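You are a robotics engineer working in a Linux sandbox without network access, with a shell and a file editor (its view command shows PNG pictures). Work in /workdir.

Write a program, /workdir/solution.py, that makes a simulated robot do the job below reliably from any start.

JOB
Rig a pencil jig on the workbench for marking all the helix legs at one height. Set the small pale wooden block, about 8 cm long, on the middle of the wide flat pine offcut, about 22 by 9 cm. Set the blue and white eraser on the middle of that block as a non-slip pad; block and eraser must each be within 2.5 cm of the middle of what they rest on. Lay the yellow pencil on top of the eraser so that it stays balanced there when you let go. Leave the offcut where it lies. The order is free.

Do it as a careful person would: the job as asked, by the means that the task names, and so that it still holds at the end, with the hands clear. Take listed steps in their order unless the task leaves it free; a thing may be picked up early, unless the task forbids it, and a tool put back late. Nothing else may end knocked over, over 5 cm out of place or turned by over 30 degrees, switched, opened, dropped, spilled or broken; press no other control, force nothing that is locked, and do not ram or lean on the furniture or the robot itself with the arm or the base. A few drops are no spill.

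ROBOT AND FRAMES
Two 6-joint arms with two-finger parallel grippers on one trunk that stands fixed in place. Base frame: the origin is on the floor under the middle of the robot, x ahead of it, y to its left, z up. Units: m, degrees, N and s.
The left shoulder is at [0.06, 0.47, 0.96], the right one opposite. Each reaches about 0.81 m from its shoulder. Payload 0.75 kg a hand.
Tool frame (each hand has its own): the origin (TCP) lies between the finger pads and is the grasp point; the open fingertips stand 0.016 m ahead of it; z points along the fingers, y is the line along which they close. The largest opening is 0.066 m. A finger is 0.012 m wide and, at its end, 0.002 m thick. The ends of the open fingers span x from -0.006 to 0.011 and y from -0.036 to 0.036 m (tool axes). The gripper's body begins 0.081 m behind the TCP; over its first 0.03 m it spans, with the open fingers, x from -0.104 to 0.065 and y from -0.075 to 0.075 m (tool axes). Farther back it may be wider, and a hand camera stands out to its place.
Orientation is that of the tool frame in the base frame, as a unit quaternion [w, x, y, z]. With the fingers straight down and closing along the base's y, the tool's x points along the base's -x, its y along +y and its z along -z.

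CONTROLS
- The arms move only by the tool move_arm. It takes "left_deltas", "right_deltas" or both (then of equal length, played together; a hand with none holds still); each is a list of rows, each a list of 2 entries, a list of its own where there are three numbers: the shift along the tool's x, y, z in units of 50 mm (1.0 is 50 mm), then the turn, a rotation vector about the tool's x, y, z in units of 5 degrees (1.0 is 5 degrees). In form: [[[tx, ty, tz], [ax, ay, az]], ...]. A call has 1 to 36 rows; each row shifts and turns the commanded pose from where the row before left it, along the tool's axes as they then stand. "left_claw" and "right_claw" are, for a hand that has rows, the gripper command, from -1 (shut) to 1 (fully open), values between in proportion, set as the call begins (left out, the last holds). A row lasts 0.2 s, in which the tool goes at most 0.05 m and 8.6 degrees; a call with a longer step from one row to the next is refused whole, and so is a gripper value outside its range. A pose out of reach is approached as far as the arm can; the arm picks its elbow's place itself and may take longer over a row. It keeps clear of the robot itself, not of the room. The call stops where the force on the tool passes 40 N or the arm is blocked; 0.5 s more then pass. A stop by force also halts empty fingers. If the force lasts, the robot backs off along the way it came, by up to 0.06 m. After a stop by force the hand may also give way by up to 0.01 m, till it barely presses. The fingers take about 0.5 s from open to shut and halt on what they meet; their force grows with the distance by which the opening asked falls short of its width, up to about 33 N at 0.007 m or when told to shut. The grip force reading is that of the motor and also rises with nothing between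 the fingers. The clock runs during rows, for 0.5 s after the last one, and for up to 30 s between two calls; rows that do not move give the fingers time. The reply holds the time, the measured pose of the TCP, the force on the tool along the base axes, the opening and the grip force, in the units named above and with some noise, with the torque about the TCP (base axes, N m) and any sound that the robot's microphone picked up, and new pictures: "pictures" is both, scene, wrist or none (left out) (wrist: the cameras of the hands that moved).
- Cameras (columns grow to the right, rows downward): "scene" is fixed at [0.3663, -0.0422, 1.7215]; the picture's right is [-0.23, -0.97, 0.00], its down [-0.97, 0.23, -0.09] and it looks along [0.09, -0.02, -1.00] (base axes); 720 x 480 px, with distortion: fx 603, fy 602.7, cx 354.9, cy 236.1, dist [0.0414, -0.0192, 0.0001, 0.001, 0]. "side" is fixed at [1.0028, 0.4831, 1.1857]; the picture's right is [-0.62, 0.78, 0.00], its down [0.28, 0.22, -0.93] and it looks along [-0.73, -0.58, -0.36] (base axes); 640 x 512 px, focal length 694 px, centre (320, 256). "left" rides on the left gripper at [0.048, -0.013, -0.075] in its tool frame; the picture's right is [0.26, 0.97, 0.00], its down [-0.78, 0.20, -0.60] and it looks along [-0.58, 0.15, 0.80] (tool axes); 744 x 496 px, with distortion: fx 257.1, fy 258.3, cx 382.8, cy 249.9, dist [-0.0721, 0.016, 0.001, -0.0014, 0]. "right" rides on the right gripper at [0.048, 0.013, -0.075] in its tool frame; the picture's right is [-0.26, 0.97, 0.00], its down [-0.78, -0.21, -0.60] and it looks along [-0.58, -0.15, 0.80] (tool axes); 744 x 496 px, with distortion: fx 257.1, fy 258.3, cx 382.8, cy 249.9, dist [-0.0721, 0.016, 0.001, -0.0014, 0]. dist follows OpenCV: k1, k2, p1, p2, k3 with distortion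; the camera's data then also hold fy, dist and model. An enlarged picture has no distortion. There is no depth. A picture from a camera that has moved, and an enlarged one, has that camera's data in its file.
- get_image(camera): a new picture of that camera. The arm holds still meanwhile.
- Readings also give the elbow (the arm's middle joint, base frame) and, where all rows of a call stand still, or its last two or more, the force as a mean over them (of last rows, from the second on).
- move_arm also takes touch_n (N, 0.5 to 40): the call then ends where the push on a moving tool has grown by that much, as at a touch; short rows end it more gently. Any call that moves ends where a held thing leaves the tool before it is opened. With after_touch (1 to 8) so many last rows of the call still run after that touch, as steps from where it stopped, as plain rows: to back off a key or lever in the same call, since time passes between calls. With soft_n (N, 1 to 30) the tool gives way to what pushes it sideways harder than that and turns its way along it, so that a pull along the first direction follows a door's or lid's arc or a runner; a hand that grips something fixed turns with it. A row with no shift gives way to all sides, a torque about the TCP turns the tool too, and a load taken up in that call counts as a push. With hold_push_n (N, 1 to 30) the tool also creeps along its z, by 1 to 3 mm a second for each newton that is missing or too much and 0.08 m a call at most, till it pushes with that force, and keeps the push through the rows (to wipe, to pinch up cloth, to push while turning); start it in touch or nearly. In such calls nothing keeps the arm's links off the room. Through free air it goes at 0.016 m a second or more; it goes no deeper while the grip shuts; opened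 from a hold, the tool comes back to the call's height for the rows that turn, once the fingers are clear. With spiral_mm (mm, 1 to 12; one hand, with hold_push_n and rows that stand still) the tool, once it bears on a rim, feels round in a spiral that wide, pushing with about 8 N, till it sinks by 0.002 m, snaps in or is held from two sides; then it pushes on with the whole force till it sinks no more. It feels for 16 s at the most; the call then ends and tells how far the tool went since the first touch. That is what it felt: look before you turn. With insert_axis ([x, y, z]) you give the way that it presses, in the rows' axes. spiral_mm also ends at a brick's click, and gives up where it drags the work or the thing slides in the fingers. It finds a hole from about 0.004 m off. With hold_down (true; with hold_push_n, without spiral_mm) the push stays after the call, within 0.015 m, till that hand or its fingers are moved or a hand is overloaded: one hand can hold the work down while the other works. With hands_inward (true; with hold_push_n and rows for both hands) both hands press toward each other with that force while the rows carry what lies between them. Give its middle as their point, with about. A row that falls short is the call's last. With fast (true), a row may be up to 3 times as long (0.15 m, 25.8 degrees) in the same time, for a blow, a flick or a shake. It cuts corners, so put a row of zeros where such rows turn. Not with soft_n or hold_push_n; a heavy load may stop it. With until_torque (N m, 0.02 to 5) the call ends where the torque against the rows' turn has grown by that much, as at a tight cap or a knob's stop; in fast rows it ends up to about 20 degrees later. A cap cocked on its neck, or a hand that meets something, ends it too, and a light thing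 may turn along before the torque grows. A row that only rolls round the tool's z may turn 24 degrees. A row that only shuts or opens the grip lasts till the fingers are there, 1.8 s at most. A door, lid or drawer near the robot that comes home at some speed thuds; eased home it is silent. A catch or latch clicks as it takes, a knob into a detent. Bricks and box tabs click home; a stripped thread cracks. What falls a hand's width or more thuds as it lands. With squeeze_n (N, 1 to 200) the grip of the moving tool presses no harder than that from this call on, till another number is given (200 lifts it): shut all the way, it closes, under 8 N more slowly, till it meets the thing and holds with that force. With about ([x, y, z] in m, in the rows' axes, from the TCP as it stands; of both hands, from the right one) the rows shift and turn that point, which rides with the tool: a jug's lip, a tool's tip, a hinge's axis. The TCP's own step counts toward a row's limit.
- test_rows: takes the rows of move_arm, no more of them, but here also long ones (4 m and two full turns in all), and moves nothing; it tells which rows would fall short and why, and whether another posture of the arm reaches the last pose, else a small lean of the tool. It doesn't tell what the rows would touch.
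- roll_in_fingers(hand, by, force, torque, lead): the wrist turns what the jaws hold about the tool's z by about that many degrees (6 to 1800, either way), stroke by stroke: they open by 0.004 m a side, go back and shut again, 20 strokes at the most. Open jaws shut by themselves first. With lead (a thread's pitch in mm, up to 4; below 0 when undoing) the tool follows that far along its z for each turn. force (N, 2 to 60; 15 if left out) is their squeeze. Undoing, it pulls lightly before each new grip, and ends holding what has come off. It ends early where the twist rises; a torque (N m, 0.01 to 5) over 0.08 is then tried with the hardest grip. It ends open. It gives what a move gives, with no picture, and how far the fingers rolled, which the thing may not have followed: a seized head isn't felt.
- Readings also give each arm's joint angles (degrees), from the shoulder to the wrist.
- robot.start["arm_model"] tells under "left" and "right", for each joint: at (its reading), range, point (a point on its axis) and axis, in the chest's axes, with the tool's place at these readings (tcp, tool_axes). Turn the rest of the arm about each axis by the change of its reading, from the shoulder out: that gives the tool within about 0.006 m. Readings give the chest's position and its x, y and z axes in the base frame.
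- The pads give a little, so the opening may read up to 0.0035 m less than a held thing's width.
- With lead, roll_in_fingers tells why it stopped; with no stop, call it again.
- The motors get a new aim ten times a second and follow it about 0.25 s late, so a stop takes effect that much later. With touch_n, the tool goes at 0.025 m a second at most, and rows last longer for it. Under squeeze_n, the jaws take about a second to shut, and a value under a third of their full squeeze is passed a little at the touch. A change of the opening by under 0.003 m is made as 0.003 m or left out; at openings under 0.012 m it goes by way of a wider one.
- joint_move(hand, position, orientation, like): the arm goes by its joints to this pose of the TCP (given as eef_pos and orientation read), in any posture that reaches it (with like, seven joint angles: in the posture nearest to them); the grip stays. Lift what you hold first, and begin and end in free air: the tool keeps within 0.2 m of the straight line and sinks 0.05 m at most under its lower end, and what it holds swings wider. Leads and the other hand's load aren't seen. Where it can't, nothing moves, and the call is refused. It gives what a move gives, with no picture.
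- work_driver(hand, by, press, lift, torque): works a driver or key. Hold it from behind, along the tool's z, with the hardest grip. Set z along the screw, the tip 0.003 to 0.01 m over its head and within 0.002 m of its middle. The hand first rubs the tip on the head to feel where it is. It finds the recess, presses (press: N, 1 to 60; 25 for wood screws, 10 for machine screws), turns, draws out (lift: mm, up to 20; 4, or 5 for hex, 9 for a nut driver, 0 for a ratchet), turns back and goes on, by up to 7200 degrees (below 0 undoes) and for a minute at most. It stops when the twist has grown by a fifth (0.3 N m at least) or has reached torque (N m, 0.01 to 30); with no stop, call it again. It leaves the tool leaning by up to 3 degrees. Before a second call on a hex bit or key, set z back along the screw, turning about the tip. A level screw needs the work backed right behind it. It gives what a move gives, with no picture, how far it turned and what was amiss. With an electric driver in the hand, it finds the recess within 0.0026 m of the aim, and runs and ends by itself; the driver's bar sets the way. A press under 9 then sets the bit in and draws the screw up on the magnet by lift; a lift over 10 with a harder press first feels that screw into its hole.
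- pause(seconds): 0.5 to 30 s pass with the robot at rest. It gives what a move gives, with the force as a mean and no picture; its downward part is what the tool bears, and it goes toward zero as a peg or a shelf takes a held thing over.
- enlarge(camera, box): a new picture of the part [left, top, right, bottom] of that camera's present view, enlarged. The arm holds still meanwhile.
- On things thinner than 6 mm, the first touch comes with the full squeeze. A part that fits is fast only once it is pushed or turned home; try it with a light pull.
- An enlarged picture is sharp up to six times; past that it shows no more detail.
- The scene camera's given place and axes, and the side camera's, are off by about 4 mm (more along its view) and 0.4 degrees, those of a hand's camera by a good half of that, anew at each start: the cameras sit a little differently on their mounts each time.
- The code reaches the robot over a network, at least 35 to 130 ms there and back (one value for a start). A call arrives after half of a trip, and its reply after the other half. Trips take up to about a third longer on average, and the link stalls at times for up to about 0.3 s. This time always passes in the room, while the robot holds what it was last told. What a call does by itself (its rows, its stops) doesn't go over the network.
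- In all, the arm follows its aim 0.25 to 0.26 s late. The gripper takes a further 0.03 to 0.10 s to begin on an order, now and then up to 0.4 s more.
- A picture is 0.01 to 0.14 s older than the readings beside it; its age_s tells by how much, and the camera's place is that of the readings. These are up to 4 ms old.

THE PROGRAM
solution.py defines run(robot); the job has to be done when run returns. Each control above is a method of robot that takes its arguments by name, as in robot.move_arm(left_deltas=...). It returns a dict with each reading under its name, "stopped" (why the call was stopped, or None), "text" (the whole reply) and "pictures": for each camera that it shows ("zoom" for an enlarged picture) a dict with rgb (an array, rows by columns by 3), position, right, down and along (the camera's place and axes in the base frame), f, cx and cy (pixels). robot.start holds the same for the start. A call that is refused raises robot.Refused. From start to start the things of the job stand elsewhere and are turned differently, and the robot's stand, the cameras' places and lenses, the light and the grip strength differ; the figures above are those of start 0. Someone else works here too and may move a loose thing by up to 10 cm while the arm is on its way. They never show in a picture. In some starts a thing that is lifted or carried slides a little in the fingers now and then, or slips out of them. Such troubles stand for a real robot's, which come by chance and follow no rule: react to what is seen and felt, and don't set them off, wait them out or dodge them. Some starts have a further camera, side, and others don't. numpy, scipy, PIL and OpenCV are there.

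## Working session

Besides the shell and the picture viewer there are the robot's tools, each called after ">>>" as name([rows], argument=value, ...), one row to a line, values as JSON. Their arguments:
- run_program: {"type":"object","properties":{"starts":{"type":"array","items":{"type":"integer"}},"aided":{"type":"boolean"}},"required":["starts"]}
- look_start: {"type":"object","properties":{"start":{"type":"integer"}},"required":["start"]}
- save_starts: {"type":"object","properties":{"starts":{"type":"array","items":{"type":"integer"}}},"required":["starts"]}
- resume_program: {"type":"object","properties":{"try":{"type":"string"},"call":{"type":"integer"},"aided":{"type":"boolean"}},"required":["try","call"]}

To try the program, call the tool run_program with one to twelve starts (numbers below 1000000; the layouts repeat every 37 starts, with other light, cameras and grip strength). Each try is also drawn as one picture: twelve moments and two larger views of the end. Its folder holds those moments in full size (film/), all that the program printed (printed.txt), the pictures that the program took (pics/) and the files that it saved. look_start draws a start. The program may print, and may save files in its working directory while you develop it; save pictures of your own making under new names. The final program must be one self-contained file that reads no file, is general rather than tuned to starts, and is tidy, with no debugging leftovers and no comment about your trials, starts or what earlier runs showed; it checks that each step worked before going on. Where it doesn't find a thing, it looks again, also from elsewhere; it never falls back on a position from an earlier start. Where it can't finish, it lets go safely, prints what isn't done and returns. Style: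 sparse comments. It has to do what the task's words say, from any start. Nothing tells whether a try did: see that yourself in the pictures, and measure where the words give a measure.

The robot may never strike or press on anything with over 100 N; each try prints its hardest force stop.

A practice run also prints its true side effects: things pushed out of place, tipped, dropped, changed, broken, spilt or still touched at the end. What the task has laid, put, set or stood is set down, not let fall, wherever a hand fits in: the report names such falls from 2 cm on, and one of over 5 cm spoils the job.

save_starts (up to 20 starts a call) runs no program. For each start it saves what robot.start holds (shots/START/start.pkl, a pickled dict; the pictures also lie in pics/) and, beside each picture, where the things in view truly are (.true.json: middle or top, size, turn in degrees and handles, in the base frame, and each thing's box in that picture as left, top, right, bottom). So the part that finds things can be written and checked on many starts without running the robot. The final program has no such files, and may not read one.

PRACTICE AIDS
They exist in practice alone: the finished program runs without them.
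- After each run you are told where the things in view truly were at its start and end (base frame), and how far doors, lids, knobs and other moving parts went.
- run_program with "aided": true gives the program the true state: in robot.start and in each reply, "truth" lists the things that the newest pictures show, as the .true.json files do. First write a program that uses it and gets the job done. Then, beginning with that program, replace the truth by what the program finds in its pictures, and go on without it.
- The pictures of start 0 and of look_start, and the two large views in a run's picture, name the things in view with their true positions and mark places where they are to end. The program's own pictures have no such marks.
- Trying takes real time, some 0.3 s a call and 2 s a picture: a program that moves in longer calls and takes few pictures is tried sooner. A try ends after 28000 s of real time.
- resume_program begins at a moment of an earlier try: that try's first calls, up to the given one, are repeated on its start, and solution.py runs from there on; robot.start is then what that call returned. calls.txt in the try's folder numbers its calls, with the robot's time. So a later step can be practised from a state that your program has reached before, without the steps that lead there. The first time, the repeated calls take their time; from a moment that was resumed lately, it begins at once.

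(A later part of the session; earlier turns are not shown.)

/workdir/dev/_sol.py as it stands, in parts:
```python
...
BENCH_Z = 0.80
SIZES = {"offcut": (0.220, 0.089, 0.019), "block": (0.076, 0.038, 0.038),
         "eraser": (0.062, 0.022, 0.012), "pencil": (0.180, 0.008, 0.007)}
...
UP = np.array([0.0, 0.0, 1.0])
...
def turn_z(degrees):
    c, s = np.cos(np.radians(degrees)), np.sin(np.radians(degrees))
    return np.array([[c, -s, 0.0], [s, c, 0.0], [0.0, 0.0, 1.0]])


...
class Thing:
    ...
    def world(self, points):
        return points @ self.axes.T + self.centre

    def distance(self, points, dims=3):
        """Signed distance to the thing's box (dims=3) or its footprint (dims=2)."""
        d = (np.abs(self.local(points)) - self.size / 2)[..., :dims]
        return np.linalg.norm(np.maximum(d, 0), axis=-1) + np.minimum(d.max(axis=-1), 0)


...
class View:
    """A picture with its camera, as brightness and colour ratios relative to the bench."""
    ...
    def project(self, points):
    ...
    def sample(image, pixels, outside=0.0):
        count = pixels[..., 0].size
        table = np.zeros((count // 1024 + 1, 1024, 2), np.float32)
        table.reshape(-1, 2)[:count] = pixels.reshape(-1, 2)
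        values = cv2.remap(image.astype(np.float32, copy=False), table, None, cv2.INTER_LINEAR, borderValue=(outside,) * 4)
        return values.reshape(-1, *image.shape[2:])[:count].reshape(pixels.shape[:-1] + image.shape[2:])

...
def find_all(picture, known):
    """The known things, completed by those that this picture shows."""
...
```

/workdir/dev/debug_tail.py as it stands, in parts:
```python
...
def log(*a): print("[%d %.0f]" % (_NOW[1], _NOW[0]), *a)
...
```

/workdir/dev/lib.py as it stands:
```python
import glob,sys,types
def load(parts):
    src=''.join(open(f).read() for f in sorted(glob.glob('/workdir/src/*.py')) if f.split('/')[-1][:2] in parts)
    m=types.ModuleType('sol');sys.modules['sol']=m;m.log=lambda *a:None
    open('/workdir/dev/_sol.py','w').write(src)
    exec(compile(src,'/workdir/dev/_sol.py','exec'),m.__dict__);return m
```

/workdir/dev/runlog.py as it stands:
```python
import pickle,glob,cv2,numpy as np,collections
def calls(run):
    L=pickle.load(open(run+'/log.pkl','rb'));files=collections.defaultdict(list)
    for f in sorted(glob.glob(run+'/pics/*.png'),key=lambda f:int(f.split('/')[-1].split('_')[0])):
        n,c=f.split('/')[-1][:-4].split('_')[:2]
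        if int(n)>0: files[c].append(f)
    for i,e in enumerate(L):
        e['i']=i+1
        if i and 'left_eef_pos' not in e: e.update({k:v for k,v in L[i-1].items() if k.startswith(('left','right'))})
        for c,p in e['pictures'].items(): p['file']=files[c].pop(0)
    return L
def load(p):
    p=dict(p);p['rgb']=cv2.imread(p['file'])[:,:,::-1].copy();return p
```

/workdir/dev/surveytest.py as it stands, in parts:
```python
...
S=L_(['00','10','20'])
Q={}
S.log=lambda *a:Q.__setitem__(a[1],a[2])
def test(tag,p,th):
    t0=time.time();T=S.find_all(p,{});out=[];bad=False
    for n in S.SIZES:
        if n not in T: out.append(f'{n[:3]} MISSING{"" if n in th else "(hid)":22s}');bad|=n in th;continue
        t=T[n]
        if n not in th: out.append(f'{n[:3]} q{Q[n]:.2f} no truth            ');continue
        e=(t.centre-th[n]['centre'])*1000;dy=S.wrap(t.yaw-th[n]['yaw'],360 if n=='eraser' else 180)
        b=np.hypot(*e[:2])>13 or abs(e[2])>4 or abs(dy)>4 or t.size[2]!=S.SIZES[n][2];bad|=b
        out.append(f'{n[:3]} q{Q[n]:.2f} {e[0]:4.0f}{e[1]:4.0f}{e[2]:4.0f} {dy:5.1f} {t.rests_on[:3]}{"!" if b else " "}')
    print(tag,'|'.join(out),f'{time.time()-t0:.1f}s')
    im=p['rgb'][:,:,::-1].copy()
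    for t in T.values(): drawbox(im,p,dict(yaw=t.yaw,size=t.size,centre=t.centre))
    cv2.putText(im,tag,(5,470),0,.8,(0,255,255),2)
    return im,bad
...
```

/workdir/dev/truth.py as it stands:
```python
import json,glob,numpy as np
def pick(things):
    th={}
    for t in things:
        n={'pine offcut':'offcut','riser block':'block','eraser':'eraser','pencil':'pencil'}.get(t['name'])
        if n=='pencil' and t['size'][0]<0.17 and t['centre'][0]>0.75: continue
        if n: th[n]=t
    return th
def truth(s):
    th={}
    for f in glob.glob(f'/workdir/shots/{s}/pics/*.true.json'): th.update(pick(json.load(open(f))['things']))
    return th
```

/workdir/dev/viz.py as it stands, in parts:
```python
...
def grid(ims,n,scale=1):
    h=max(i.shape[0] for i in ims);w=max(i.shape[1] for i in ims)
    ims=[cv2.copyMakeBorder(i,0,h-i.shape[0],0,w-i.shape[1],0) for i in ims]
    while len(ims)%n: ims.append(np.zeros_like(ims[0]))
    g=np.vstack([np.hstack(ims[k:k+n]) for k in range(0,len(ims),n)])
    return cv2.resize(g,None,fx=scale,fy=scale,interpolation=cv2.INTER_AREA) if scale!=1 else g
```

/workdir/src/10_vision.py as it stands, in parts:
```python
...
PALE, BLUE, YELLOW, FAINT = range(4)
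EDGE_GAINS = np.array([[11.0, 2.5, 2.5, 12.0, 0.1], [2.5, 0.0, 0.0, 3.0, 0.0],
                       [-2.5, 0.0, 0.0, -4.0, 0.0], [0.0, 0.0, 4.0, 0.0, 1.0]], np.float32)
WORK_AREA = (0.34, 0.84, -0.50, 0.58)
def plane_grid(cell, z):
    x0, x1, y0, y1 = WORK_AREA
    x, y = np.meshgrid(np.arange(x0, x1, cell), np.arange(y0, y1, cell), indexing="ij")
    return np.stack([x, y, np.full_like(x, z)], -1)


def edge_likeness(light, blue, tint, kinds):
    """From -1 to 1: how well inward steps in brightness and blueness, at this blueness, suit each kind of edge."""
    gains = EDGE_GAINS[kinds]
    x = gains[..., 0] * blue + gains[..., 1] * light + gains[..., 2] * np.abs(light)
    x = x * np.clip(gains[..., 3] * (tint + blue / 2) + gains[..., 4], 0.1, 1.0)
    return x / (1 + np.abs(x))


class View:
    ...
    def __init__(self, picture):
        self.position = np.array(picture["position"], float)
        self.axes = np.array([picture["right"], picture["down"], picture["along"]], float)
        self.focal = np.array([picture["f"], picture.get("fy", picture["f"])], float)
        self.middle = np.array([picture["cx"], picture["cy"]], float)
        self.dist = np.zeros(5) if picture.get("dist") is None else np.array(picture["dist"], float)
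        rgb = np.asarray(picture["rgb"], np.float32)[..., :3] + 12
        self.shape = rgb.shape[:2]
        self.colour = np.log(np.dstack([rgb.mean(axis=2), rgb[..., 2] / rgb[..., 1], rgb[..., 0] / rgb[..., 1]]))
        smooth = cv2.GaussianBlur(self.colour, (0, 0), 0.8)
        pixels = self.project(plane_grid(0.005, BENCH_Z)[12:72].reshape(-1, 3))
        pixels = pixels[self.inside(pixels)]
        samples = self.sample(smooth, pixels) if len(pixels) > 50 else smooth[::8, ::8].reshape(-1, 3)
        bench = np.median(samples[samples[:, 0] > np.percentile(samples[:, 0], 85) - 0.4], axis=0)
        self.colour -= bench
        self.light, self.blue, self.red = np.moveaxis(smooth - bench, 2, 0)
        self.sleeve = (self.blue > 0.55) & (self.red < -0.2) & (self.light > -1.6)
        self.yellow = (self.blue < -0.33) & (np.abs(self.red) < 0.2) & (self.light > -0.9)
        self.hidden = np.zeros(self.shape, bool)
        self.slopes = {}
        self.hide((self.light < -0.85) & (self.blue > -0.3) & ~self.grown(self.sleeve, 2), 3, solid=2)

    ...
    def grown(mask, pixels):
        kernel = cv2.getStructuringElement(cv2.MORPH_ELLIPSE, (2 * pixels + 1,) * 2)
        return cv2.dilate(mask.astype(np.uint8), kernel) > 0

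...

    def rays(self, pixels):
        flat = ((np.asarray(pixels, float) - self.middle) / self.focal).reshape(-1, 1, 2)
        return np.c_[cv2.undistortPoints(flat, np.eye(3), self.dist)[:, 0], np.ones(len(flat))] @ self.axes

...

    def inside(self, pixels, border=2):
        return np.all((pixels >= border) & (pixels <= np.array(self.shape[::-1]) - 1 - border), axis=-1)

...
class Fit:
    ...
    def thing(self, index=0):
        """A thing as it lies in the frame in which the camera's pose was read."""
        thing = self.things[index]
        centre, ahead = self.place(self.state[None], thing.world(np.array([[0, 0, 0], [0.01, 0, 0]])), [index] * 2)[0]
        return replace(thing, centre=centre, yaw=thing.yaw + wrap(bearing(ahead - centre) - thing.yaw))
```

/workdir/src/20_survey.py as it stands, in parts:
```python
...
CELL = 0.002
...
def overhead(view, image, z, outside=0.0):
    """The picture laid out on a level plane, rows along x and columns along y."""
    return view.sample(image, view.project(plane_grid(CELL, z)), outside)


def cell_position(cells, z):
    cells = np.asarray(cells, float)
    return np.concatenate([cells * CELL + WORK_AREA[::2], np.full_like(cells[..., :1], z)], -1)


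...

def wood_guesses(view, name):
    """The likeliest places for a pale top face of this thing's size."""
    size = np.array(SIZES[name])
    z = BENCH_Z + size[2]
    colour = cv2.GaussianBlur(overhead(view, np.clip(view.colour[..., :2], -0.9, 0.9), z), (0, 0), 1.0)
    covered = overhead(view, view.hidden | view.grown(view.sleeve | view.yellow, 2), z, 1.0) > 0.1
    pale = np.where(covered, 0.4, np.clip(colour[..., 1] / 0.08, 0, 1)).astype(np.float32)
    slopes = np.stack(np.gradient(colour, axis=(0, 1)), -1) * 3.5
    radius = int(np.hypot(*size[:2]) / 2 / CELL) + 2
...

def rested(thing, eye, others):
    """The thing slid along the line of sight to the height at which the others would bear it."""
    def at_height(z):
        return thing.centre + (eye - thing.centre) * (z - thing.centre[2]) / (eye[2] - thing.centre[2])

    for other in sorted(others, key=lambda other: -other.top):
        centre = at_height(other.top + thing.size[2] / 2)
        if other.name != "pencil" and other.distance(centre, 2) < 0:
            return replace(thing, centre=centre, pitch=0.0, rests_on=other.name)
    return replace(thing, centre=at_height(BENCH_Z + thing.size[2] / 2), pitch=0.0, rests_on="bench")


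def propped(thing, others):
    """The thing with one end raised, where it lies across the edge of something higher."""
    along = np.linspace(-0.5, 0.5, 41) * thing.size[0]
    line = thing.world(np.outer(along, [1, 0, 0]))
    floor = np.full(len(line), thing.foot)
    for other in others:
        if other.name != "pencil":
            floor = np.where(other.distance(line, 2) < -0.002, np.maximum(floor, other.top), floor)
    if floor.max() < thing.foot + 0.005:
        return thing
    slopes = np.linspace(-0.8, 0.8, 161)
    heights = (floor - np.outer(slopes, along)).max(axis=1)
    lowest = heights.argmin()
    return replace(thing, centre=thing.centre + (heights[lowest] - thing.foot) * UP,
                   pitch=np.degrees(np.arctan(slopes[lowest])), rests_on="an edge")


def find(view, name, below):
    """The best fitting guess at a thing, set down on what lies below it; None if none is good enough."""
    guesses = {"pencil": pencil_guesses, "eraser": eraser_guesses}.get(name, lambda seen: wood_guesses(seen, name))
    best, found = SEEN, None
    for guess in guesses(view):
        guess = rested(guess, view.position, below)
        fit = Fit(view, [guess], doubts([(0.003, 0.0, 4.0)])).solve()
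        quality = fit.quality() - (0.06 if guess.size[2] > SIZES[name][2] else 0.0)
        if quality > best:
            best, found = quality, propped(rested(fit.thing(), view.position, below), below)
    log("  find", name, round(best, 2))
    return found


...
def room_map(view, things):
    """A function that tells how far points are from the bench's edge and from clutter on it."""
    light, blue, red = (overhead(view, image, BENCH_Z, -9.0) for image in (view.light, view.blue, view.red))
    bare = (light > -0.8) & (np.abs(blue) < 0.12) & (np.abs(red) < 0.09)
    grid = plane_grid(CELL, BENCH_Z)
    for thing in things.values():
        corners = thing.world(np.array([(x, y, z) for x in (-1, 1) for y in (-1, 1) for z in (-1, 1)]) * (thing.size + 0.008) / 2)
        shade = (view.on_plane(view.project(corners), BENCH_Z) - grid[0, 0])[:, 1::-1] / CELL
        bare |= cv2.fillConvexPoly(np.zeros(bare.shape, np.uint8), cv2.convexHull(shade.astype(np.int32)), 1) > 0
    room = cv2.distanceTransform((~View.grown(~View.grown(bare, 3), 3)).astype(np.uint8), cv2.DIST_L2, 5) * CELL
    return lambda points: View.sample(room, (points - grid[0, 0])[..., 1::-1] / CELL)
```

View /workdir/dev/o2.png

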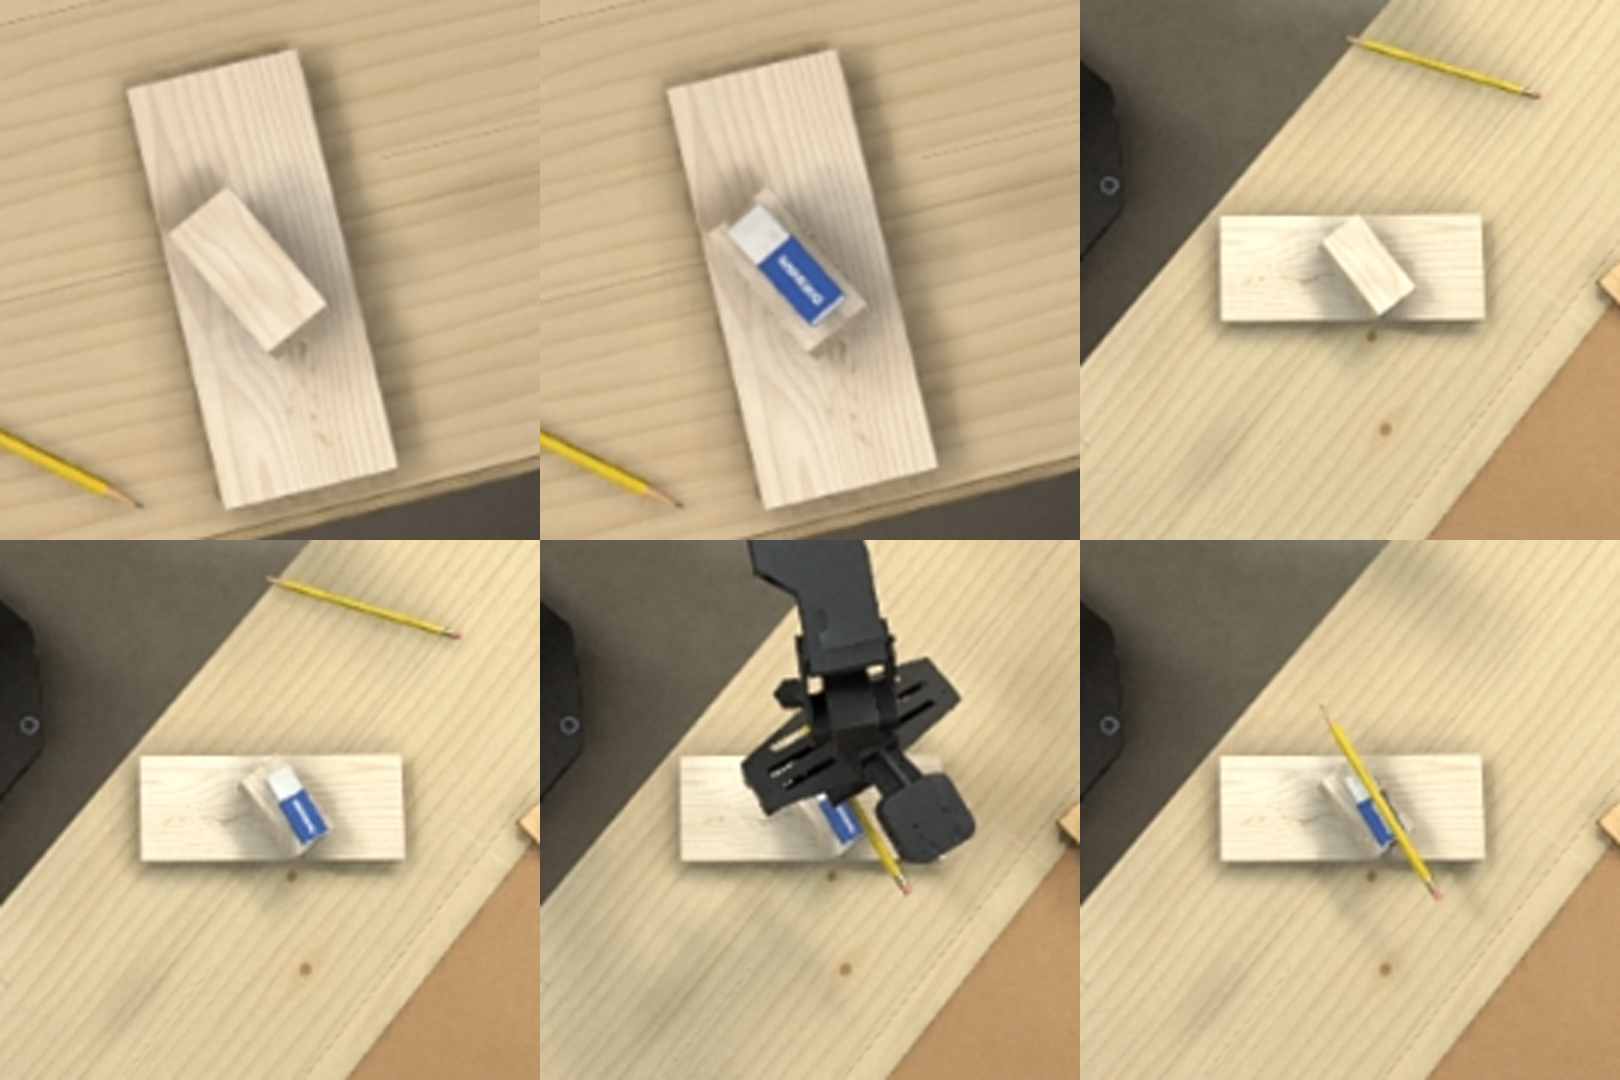

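```bash
cd /workdir/dev; python - <<'E'
from surveytest import *
np.set_printoptions(precision=2,suppress=True,linewidth=200)
for s in range(37):
    p=pickle.load(open(f'/workdir/shots/{s}/start.pkl','rb'))['pictures']['scene'];v=S.View(p);th=truth(s);T=S.find_all(p,{'offcut':S.Thing('offcut',np.array([0,0,0.]),0,np.array([.1,.1,.1])),'block':S.Thing('block',np.array([0,0,0.]),0,np.array([.1,.1,.1]))})
    def at(t,pts): 
        u=v.project(t.world(np.array(pts)));return np.array([np.median(v.sample(im,u)) for im in (v.light,v.blue,v.red)])
    e=T.get('eraser') or S.Thing('eraser',np.array(th['eraser']['centre'])+[-.003,.002,0],0,np.array(S.SIZES['eraser']))
    b=S.Thing('b',np.array(th['block']['centre']),0,np.ones(3));o=S.Thing('b',np.array(th['offcut']['centre']),th['offcut']['yaw'],np.ones(3))
    print(s,'sl',at(e,[(x,y,.006) for x in np.linspace(-.024,.004,9) for y in(-.006,0,.006)]),'wh',at(e,[(.02,0,.006),(.022,.003,.006)]),'pen',at(T['pencil'],[(x,0,0) for x in np.linspace(-.06,.06,20)]),'blo',at(b,[(x,y,.019) for x in(-.02,0,.02) for y in(-.005,0,.005)]),'off',at(o,[(x,y,.01) for x in(-.07,0,.07) for y in(-.02,0,.02)]))
E
```

```text
0 sl [-0.76  0.72 -0.49] wh [ 0.02  0.18 -0.09] pen [-0.77 -0.06 -0.04] blo [ 0.19  0.09 -0.03] off [ 0.24  0.1  -0.05]
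1 sl [-0.39  0.58 -0.3 ] wh [ 0.12  0.2  -0.08] pen [-0.22 -0.56  0.03] blo [ 0.    0.08 -0.02] off [ 0.12  0.14 -0.08]
2 sl [-0.5   0.66 -0.41] wh [ 0.2   0.19 -0.1 ] pen [-0.32 -0.44  0.05] blo [-0.05  0.07 -0.01] off [ 0.21  0.1  -0.05]
3 sl [-0.38  0.59 -0.31] wh [ 0.06  0.18 -0.09] pen [-0.3  -0.87  0.04] blo [-0.03  0.09 -0.03] off [ 0.23  0.12 -0.06]
4 sl [-0.82  0.64 -0.39] wh [-0.21  0.17 -0.09] pen [-0.15 -0.88  0.03] blo [-0.34  0.07 -0.02] off [ 0.2   0.1  -0.04]
5 sl [-0.37  0.66 -0.41] wh [ 0.26  0.19 -0.11] pen [-0.16 -0.84  0.03] blo [-0.27  0.05 -0.01] off [ 0.16  0.09 -0.04]
6 sl [-0.56  0.75 -0.51] wh [ 0.2   0.19 -0.11] pen [-0.06 -0.85  0.03] blo [ 0.1   0.09 -0.03] off [ 0.28  0.1  -0.04]
7 sl [-0.73  0.73 -0.52] wh [-0.02  0.17 -0.09] pen [-0.18 -0.83  0.04] blo [ 0.07  0.08 -0.03] off [ 0.22  0.11 -0.05]
8 sl [-0.61  0.73 -0.52] wh [ 0.15  0.19 -0.09] pen [-0.24 -0.84  0.05] blo [-0.11  0.07 -0.01] off [ 0.2   0.12 -0.07]
9 sl [-0.75  0.73 -0.51] wh [ 0.07  0.17 -0.09] pen [-0.22 -0.88  0.04] blo [ 0.22  0.1  -0.05] off [ 0.22  0.11 -0.06]
10 sl [-0.71  0.69 -0.43] wh [-0.03  0.15 -0.04] pen [-0.15 -0.67 -0.03] blo [-0.03  0.06  0.02] off [ 0.14  0.18 -0.09]
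11 sl [-0.18  0.46 -0.22] wh [ 0.12  0.19 -0.08] pen [-0.17 -0.64  0.02] blo [-0.07  0.05  0.01] off [ 0.14  0.14 -0.07]
12 sl [-0.37  0.52 -0.28] wh [ 0.04  0.17 -0.09] pen [-0.08 -0.64  0.02] blo [ 0.09  0.1  -0.05] off [ 0.2   0.11 -0.07]
13 sl [-0.47  0.59 -0.32] wh [ 0.09  0.17 -0.03] pen [-0.36 -0.35  0.04] blo [ 0.09  0.17 -0.03] off [ 0.09  0.17 -0.03]
14 sl [-0.5   0.68 -0.46] wh [ 0.2   0.19 -0.09] pen [-0.22 -0.93  0.06] blo [ 0.09  0.1  -0.03] off [ 0.13  0.09 -0.03]
15 sl [-0.45  0.67 -0.43] wh [ 0.2   0.21 -0.09] pen [-0.3  -0.62  0.04] blo [ 0.16  0.11 -0.07] off [ 0.17  0.12 -0.09]
16 sl [-0.29  0.58 -0.32] wh [ 0.19  0.2  -0.11] pen [-0.2  -0.73  0.03] blo [ 0.11  0.1  -0.05] off [ 0.17  0.11 -0.05]
17 sl [-0.51  0.74 -0.55] wh [ 0.19  0.2  -0.1 ] pen [-0.25 -0.76  0.02] blo [-0.    0.08 -0.01] off [ 0.17  0.15 -0.11]
18 sl [-0.52  0.7  -0.45] wh [ 0.17  0.19 -0.1 ] pen [-0.24 -0.79  0.04] blo [-0.04  0.08 -0.03] off [ 0.18  0.1  -0.04]
19 sl [-0.51  0.67 -0.44] wh [ 0.19  0.18 -0.09] pen [-0.18 -0.72  0.04] blo [ 0.03  0.07 -0.02] off [ 0.19  0.12 -0.06]
20 sl [-0.5   0.68 -0.42] wh [ 0.24  0.19 -0.11] pen [-0.46 -0.76  0.06] blo [-0.19  0.07 -0.02] off [ 0.25  0.1  -0.05]
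21 sl [-0.48  0.66 -0.4 ] wh [ 0.18  0.19 -0.1 ] pen [-0.18 -0.76  0.03] blo [-0.09  0.09 -0.03] off [ 0.21  0.12 -0.06]
22 sl [-0.39  0.67 -0.45] wh [ 0.2   0.16 -0.09] pen [-0.22 -0.77  0.03] blo [ 0.03  0.07 -0.02] off [ 0.19  0.11 -0.05]
23 sl [-0.75  0.69 -0.45] wh [ 0.08  0.17 -0.08] pen [-0.24 -0.92  0.05] blo [-0.07  0.05  0.  ] off [ 0.16  0.22 -0.08]
24 sl [-0.32  0.6  -0.34] wh [ 0.24  0.19 -0.11] pen [-0.17 -0.72  0.04] blo [ 0.04  0.08 -0.03] off [ 0.24  0.1  -0.07]
25 sl [-0.37  0.59 -0.31] wh [ 0.1   0.2  -0.11] pen [-0.13 -0.7   0.03] blo [ 0.21  0.1  -0.05] off [ 0.23  0.11 -0.06]
26 sl [-0.44  0.66 -0.41] wh [ 0.16  0.19 -0.1 ] pen [-0.26 -0.73  0.04] blo [-0.1   0.08 -0.04] off [ 0.19  0.09 -0.05]
27 sl [-0.31  0.49 -0.27] wh [ 0.    0.17 -0.09] pen [-0.34 -0.53  0.06] blo [ 0.12  0.1  -0.04] off [ 0.17  0.09 -0.04]
28 sl [-0.5   0.67 -0.45] wh [ 0.21  0.19 -0.1 ] pen [-0.21 -0.82  0.04] blo [ 0.18  0.1  -0.06] off [ 0.21  0.12 -0.08]
29 sl [-0.5   0.7  -0.48] wh [ 0.15  0.19 -0.08] pen [-0.15 -0.73  0.02] blo [ 0.12  0.12 -0.05] off [ 0.01  0.07 -0.01]
30 sl [-0.46  0.68 -0.41] wh [ 0.1   0.25 -0.04] pen [-0.21 -0.61  0.04] blo [ 0.09  0.22 -0.04] off [ 0.1   0.24 -0.04]
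31 sl [-0.63  0.65 -0.37] wh [ 0.03  0.18 -0.1 ] pen [-0.19 -0.9   0.04] blo [ 0.03  0.08 -0.02] off [ 0.19  0.1  -0.05]
32 sl [-0.42  0.6  -0.36] wh [ 0.17  0.18 -0.1 ] pen [-0.4  -0.33  0.05] blo [ 0.17  0.09 -0.04] off [ 0.19  0.1  -0.04]
33 sl [-0.44  0.66 -0.4 ] wh [ 0.19  0.22 -0.09] pen [-0.05 -0.62 -0.04] blo [-0.16  0.06  0.02] off [ 0.19  0.2  -0.08]
34 sl [-0.55  0.67 -0.41] wh [ 0.11  0.18 -0.11] pen [-0.15 -0.79  0.03] blo [-0.16  0.08 -0.03] off [ 0.19  0.1  -0.04]
35 sl [-0.41  0.68 -0.46] wh [ 0.17  0.21 -0.09] pen [-0.47 -0.47  0.07] blo [ 0.02  0.08 -0.02] off [ 0.16  0.17 -0.09]
36 sl [-0.42  0.67 -0.44] wh [ 0.23  0.19 -0.1 ] pen [-0.24 -0.79  0.05] blo [ 0.13  0.08 -0.04] off [ 0.23  0.1  -0.08]
```

```bash
cd /workdir; python - <<'E'
p='src/10_vision.py';s=open(p).read()
s=s.replace("[11.0, 2.5, 2.5, 12.0, 0.1]","[11.0, 2.5, 2.5, 18.0, 0.15]")
s=s.replace("self.sleeve = (self.blue > 0.55) & (self.red < -0.2) & (self.light > -1.6)","self.sleeve = (self.blue - self.red > np.maximum(0.56, 0.3 - 0.5 * self.light)) & (self.red < -0.15) & (self.light > -1.6)")
s=s.replace("(self.blue < -0.33) &","(self.blue < -0.28) &")
open(p,'w').write(s)
p='src/20_survey.py';s=open(p).read()
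a=s.index("def wood_guesses");b=s.index("def rested")
s=s[:a]+'''def wood_guesses(view, name, below):
    """The likeliest places for a pale top face of this thing's size that isn't part of something larger."""
    size = np.array(SIZES[name])
    z = BENCH_Z + size[2]
    colour = cv2.GaussianBlur(overhead(view, np.clip(view.colour[..., :2], -0.9, 0.9), z, -0.9), (0, 0), 1.2)
    covered = overhead(view, view.hidden, z, 1.0) > 0.1
    pale = (colour[..., 1] > 0.035) & (colour[..., 0] > -0.6) & ~covered
    foreign = pale & ~View.grown(covered, 6)
    for other in below:
        foreign &= overhead(view, view.silhouette(other, 0.004), z) < 0.5
    filled = np.where(covered, 0.6, pale).astype(np.float32)
    maps = np.dstack([*np.gradient(colour * 4, axis=(0, 1)), colour[..., 1], covered, filled, foreign]).astype(np.float32)
    centres = 2 * np.argwhere(cv2.blur(filled, (int(0.7 * size[1] / CELL),) * 2)[::2, ::2] > 0.7)
    if not len(centres):
        return

    def read(offsets):
        cells = centres + np.round(offsets[..., None, :2] / CELL).astype(int)
        return np.moveaxis(maps[np.clip(cells[..., 0], 0, len(maps) - 1), np.clip(cells[..., 1], 0, maps.shape[1] - 1)], -1, 0)

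    outward = np.array([[1.0, 0, 0], [0, 1, 0], [-1, 0, 0], [0, -1, 0]])
    rim = (outward[:, None] + np.linspace(-0.8, 0.8, 6)[:, None] * np.roll(outward, 1, axis=0)[:, None]) * size / 2
    yaws, scores = np.linspace(0, 180, int(size[0] / 0.0036), endpoint=False), []
    for yaw in yaws:
        points, normals = rim @ turn_z(yaw).T, (outward @ turn_z(yaw).T)[:, None]
        light_x, blue_x, light_y, blue_y, tint, hidden = read(points)[:6]
        nx, ny = -normals[..., :1], -normals[..., 1:2]
        likeness = edge_likeness(light_x * nx + light_y * ny, blue_x * nx + blue_y * ny, tint, PALE)
        sides = np.where(hidden, 0.1, likeness).mean(axis=1)
        inside, beyond = read(0.6 * points[:, ::2])[6].mean(axis=(0, 1)), read(points[:, 1:5] + 0.012 * normals)[7].mean(axis=1)
        scores.append((sides.mean(axis=0) + 0.5 * sides.min(axis=0)) * inside * (1 - 0.8 * beyond.max(axis=0)))
    best, best_yaw = np.max(scores, axis=0), yaws[np.argmax(scores, axis=0)]
    for _ in range(3):
        index = best.argmax()
        if best[index] > max(0.25, 0.7 * np.max(scores)):
            log("  guess", name, round(best[index], 2))
            yield Thing(name, cell_position(centres[index], z), best_yaw[index], size)
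        best[np.linalg.norm(centres - centres[index], axis=1) < 4] = 0


'''+s[b:]
a=s.index("def rested");b=s.index("def propped")
s=s[:a]+'''def rested(thing, eye, others):
    """A thing whose top face is seen, slid along the line of sight till the others or the bench bear it."""
    def on_level(z):
        top = np.r_[thing.centre[:2], thing.top]
        return top + (eye - top) * (z + thing.size[2] - top[2]) / (eye[2] - top[2]) - thing.size[2] / 2 * UP

    for other in sorted(others, key=lambda other: -other.top):
        if other.name != "pencil" and other.distance(on_level(other.top), 2) < 0:
            return replace(thing, centre=on_level(other.top), pitch=0.0, rests_on=other.name)
    return replace(thing, centre=on_level(BENCH_Z), pitch=0.0, rests_on="bench")


'''+s[b:]
s=s.replace("cell_position(centres[index], z), best_yaw","cell_position(centres[index], z) - size[2] / 2 * UP, best_yaw")
s=s.replace("lambda seen: wood_guesses(seen, name))","lambda seen: wood_guesses(seen, name, below))")
a=s.index("        corners = thing.world(np.array([(x, y, z) for x in (-1, 1)");b=s.index("    room = cv2.distanceTransform")
s=s[:a]+"        bare |= overhead(view, view.silhouette(thing, 0.004), BENCH_Z) > 0.5\n"+s[b:]
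s=s.replace("    grid = plane_grid(CELL, BENCH_Z)\n","").replace("(points - grid[0, 0])[..., 1::-1] / CELL","(points[..., :2] - WORK_AREA[::2])[..., ::-1] / CELL")
open(p,'w').write(s)
p='src/10_vision.py';s=open(p).read()
s=s.replace('''    def rays(self, pixels):''','''    def silhouette(self, thing, margin):
        corners = np.array([(x, y, z) for x in np.linspace(-1, 1, 9) for y in (-1, 1) for z in (-1, 1)])
        pixels = self.project(thing.world(corners * (thing.size / 2 + margin)))
        return cv2.fillConvexPoly(np.zeros(self.shape, np.uint8), cv2.convexHull(pixels.astype(np.int32)), 1) > 0

    def rays(self, pixels):''')
a=s.index("    def rays(self");b=s.index("    def inside(")
s=s[:a]+s[b:]
open(p,'w').write(s)
E
cd dev; sed -i "s/S.log=lambda \*a:Q.__setitem__(a\[1\],a\[2\])/S.log=lambda *a:Q.__setitem__(a[1],a[2]) if 'find' in a[0] else G.append(a[2]) if a[1]=='block' else None\nG=[]/; s/f'{time.time()-t0:.1f}s')/f'{time.time()-t0:.1f}s',*G);G.clear()/" surveytest.py; python surveytest.py $(seq 0 36) 005_start0 005_start2 | sed 's/ ben //g'
```

```text
  0 off q0.79   -2   4   1   0.4|blo q0.81   -1   5   0   0.4|era q0.63   -1   5   0   1.6|pen q0.59   -2   6   1   0.2 0.7s 1.19
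  1 off q0.78   -1  -3   1   0.8|blo q0.80   -1  -1   0   0.3|era q0.58    1  -2   0   0.3|pen q0.54   -2  -6   1   0.1 1.0s 0.82
  2 off q0.79   -3   2   1   0.5|blo q0.79   -3   1   0   0.1|era q0.64   -3   1   0   1.3|pen q0.48   -2   1   1   0.5 0.8s 1.08
  3 off q0.81    6   0   1  -0.7|blo q0.69    5  -0   0  -0.3|era q0.59    6   0   0  -0.1|pen q0.64    8  -1   1  -0.4 0.6s 0.98
  4 off q0.81   -2  -5   1   0.5|blo q0.71   -1  -3   0   0.2|era q0.61   -2  -5   0   0.7|pen q0.66   -2  -7   1   0.6 0.6s 1.07
  5 off q0.79    2  -1   1   0.3|blo q0.64    2   0   0   0.1|era q0.62    2  -1   0   0.4|pen q0.64    2   2   1  -0.4 0.9s 0.62 0.48
  6 off q0.78   -3   2   1   0.1|blo q0.81   -2   3   0  -1.8|era q0.63   -1   5   0   1.2|pen q0.64   -3   1   1  -0.1 0.6s 0.71
  7 off q0.79   -1  -1   1  -0.3|blo q0.76   -1   0   0  -0.2|era q0.64   -1  -1   0   0.6|pen q0.65   -1  -2   1   0.2 0.6s 0.83 0.69
  8 off q0.83   -1   4   1   0.1|blo q0.68   -0   5   0  -0.0|era q0.64   -1   4   0   0.8|pen q0.65   -1   2   1  -0.1 0.9s 1.03
  9 off q0.80   -6   2   1   0.6|blo q0.78   -5   2   0  -0.2|era q0.64   -6   1   0   0.3|pen q0.67   -3   3   1   0.3 1.2s 1.12
 10 off q0.81   -1   2   1   0.6|blo q0.81   -1   3   0  -0.2|era q0.65   -1   2   0   0.9|pen q0.60   -0   1   1   0.6 1.0s 0.67 0.48 0.47
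 11 off q0.81   -3   2   1  -0.3|blo q0.74   -4   4   0  -0.2|era q0.58   -2   4   0   1.8|pen q0.57   -1   2   1   0.1 1.2s 1.05
 12 off q0.82   -7   3   1  -0.3|blo q0.80   -7   3   0  -0.3|era q0.58   -7   4   0  -0.1|pen q0.61   -7   5   1  -0.2 0.9s 0.6 0.54 0.48
 13 off q0.82    6  -2   1  -0.1|blo q0.81    5  -2   0  -0.3|era q0.62    5  -1   0   0.4|pen q0.43    6  -6   1  -0.0 2.9s 1.15
 14 off q0.79    4  -3   1  -0.6|blo q0.72    4  -2   0  -0.2|era q0.64    3  -3   0   0.1|pen q0.64    3  -4   1  -0.1 1.1s 0.98
 15 off q0.79    5   3   1  -0.4|blo q0.78    4   3   0   0.2|era q0.63    5   3   0   0.2|pen q0.59    6   2   1  -0.1 0.8s 1.14
 16 off q0.80    8   4   1  -0.2|blo q0.80    8   3   0   0.1|era q0.59    7   2   0   0.7|pen q0.62    5   4   1   0.4 1.1s 1.17
 17 off q0.78   11  -1   1  -0.1|blo q0.82   11  -0   0  -0.3|era q0.63   10  -2   0   0.6|pen q0.62   13  -2   1   0.7 ben! 1.0s 0.74
 18 off q0.81   10 -10   1   0.3 ben!|blo q0.79   10  -9   0  -0.1 ben!|era q0.64    9 -10   0   0.3 ben!|pen q0.63   11 -12   1   0.4 ben! 1.4s 1.15
 19 off q0.79    3  -4   1   0.3|blo q0.79    3  -2   0  -0.1|era q0.63    3  -4   0   1.8|pen q0.61    3  -2   1   0.1 0.9s 1.14
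 20 off q0.82   -3  -2   1  -0.3|blo q0.75   -3  -2   0   0.3|era q0.65   -4  -2   0   0.5|pen q0.62   -5  -1   1   0.3 0.9s 1.04
 21 off q0.83    7  -1   1   0.5|blo q0.72    9   0   0  -0.3|era q0.62    7   1   0   0.9|pen q0.63    5  -3   1   0.8 1.2s 0.96
 22 off q0.79    1   3   1   0.1|blo q0.82    1   4   0  -0.1|era q0.63    1   5   0   0.4|pen q0.64   -0   1   1   0.0 1.3s 0.83 0.61
 23 off q0.80    7   3   1  -0.7|blo q0.65    6   3   0  -0.1|era q0.63    6   1   0   0.1|pen q0.65    9   6   1  -0.1 0.8s 0.91
 24 off q0.83   -7  -3   1  -0.3|blo q0.80   -7  -3   0  -0.2|era q0.61   -8  -2   0   0.2|pen q0.58   -7  -3   1  -0.1 0.9s 1.16
 25 off q0.81   -3  -4   1   0.1|blo q0.78   -4  -3   0  -0.1|era q0.61   -3  -2   0   2.9|pen q0.62   -2  -5   1   0.3 0.7s 1.17
 26 off q0.81   -1   3   1   0.2|blo q0.79   -1   3   0  -0.4|era q0.63   -1   3   0   0.1|pen q0.59   -2   3   1  -0.1 1.5s 0.5 0.49 0.43
 27 off q0.79   -2   4   1   0.1|blo q0.79   -1   2   0  -0.0|era q0.58   -3   2   0   0.7|pen q0.51   -2   6   1  -0.1 1.1s 0.91 0.65
 28 off q0.80   -6   3   1  -0.3|blo q0.82   -5   4   0   0.0|era q0.64   -7   5   0   0.3|pen q0.65   -3   4   1   0.3 1.2s 1.11
 29 off q0.81   -4   7   1  -0.2|blo q0.77   -5   6   0  -0.2|era q0.62   -5   6   0   0.8|pen q0.63   -2   8   1   0.1 1.3s 1.18
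 30 off q0.82   -5 -11   1  -0.1|blo q0.81   -4 -10   0   0.2|era q0.64   -4 -11   0   0.7|pen q0.58   -6 -11   1   0.6 1.0s 1.19
 31 off q0.81    1   4   1   0.7|blo q0.80    1   5   0  -0.0|era q0.63    2   5   0   1.0|pen q0.64    1   5   1   0.9 1.1s 0.93
 32 off q0.79    1  -1   1   0.6|blo q0.78    1  -0   0   0.2|era q0.62    2  -1   0   0.3|pen q0.43   -0  -3   1   1.1 1.2s 1.1
 33 off q0.82    5  -2   1  -0.5|blo q0.58    5  -2   0  -0.1|era q0.62    4  -2   0   1.3|pen q0.58    3  -2   1  -0.3 1.2s 0.48 0.47 0.45
 34 off q0.82   -2  -0   1   0.6|blo q0.81   -1   0   0   0.4|era q0.63   -1   1   0   1.0|pen q0.69   -1   2   1   0.4 0.9s 0.84
 35 off q0.79   -4  -4   1  -0.2|blo q0.78   -4  -3   0  -0.5|era q0.62   -6  -4   0   0.0|pen q0.49   -2  -5   1  -0.5 0.9s 1.07
 36 off q0.80   -6   1   1   0.4|blo q0.79   -6   1   0   0.1|era q0.62   -6  -0   0   1.5|pen q0.63   -8  -0   1   0.5 1.1s 1.18
005_start0   3 off q0.79   -2   4   1   0.4|blo q0.79   -1   5   0   0.4|era q0.63   -1   4   0   0.7|pen q0.64   -2   6   1   0.6 1.0s 1.17
005_start0  40 off q0.78   -2   4   1   0.5|blo q0.77  211-330 -19 -23.5 ben!|era q0.63   -1   4   0   0.7|pen q0.64   -2   6   1   0.6 1.1s 0.9 0.71
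005_start0  76 off q0.78   -2   4   1   0.5|blo q0.77  211-330 -19 -23.5 ben!|era q0.60    3   8 -38   0.5 off!|pen q0.64   -2   6   1   0.6 1.0s 0.71 0.6 0.51
005_start0 104 off q0.78   -2   4   1   0.5|blo q0.77  211-330 -19 -23.6 ben!|era q0.60    3   8 -38   0.5 off!|pen q0.66   -1   5   1   0.9 1.1s 0.71 0.6 0.53
005_start0 125 off q0.78   -2   4   1   0.5|blo q0.77  211-330 -19 -23.5 ben!|era q0.60    3   8 -38   0.5 off!|pen q0.65   -0   4   1   0.7 1.0s 0.71 0.6 0.5
005_start2   3 off q0.78   -3   2   1   0.5|blo q0.81   -3   1   0   0.1|era q0.64   -3   1   0   1.7|pen q0.51   -2   2   1   0.6 1.1s 1.14
005_start2  36 off q0.78   -3   2   1   0.5|blo q0.80   -3   2   0   0.5|era q0.64   -3   1   0   1.6|pen q0.51   -2   2   1   0.6 1.1s 1.1
005_start2  77 off q0.76   -3   2   1   0.5|blo q0.70   -2   1   0  -2.3 off |era q0.64   -3   1   0   1.6|pen q0.51   -2   2   1   0.6 0.8s 0.87
005_start2 100 off q0.76   -3   2   1   0.5|blo q0.70   -2   1   0  -2.3 off |era q0.64   -3   1   0   1.6|pen q0.51   -2   2   1   0.6 0.9s 0.86
005_start2 139 off q0.76   -3   2   1   0.5|blo q0.70   -2   1   0  -2.4 off |era q0.61   -3   0   0  -0.2|pen q0.51   -3   2   1   0.6 1.1s 0.86
005_start2 172 off q0.76   -3   2   1   0.5|blo q0.52  -79 -36   0  55.2 off!|era q0.58   -0   8 -38   0.4 off!|pen q0.51   -2   2   1   0.6 1.2s 0.6 0.47 0.46
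005_start2 197 off q0.76   -3   1   1  -0.1|blo q0.51  -79 -37   0  47.9 off!|era q0.57   19  -0 -38 -168.8 off!|pen MISSING                       1.0s 0.42 0.38 0.36
005_start2 213 off q0.76   -3   2   1   0.4|blo q0.53   58  42   0 -38.2 off!|era q0.49   -3  -0 -33   0.2 off!|pen q0.60    0  10 -49   0.1 off! 1.1s 0.56 0.53 0.49
```

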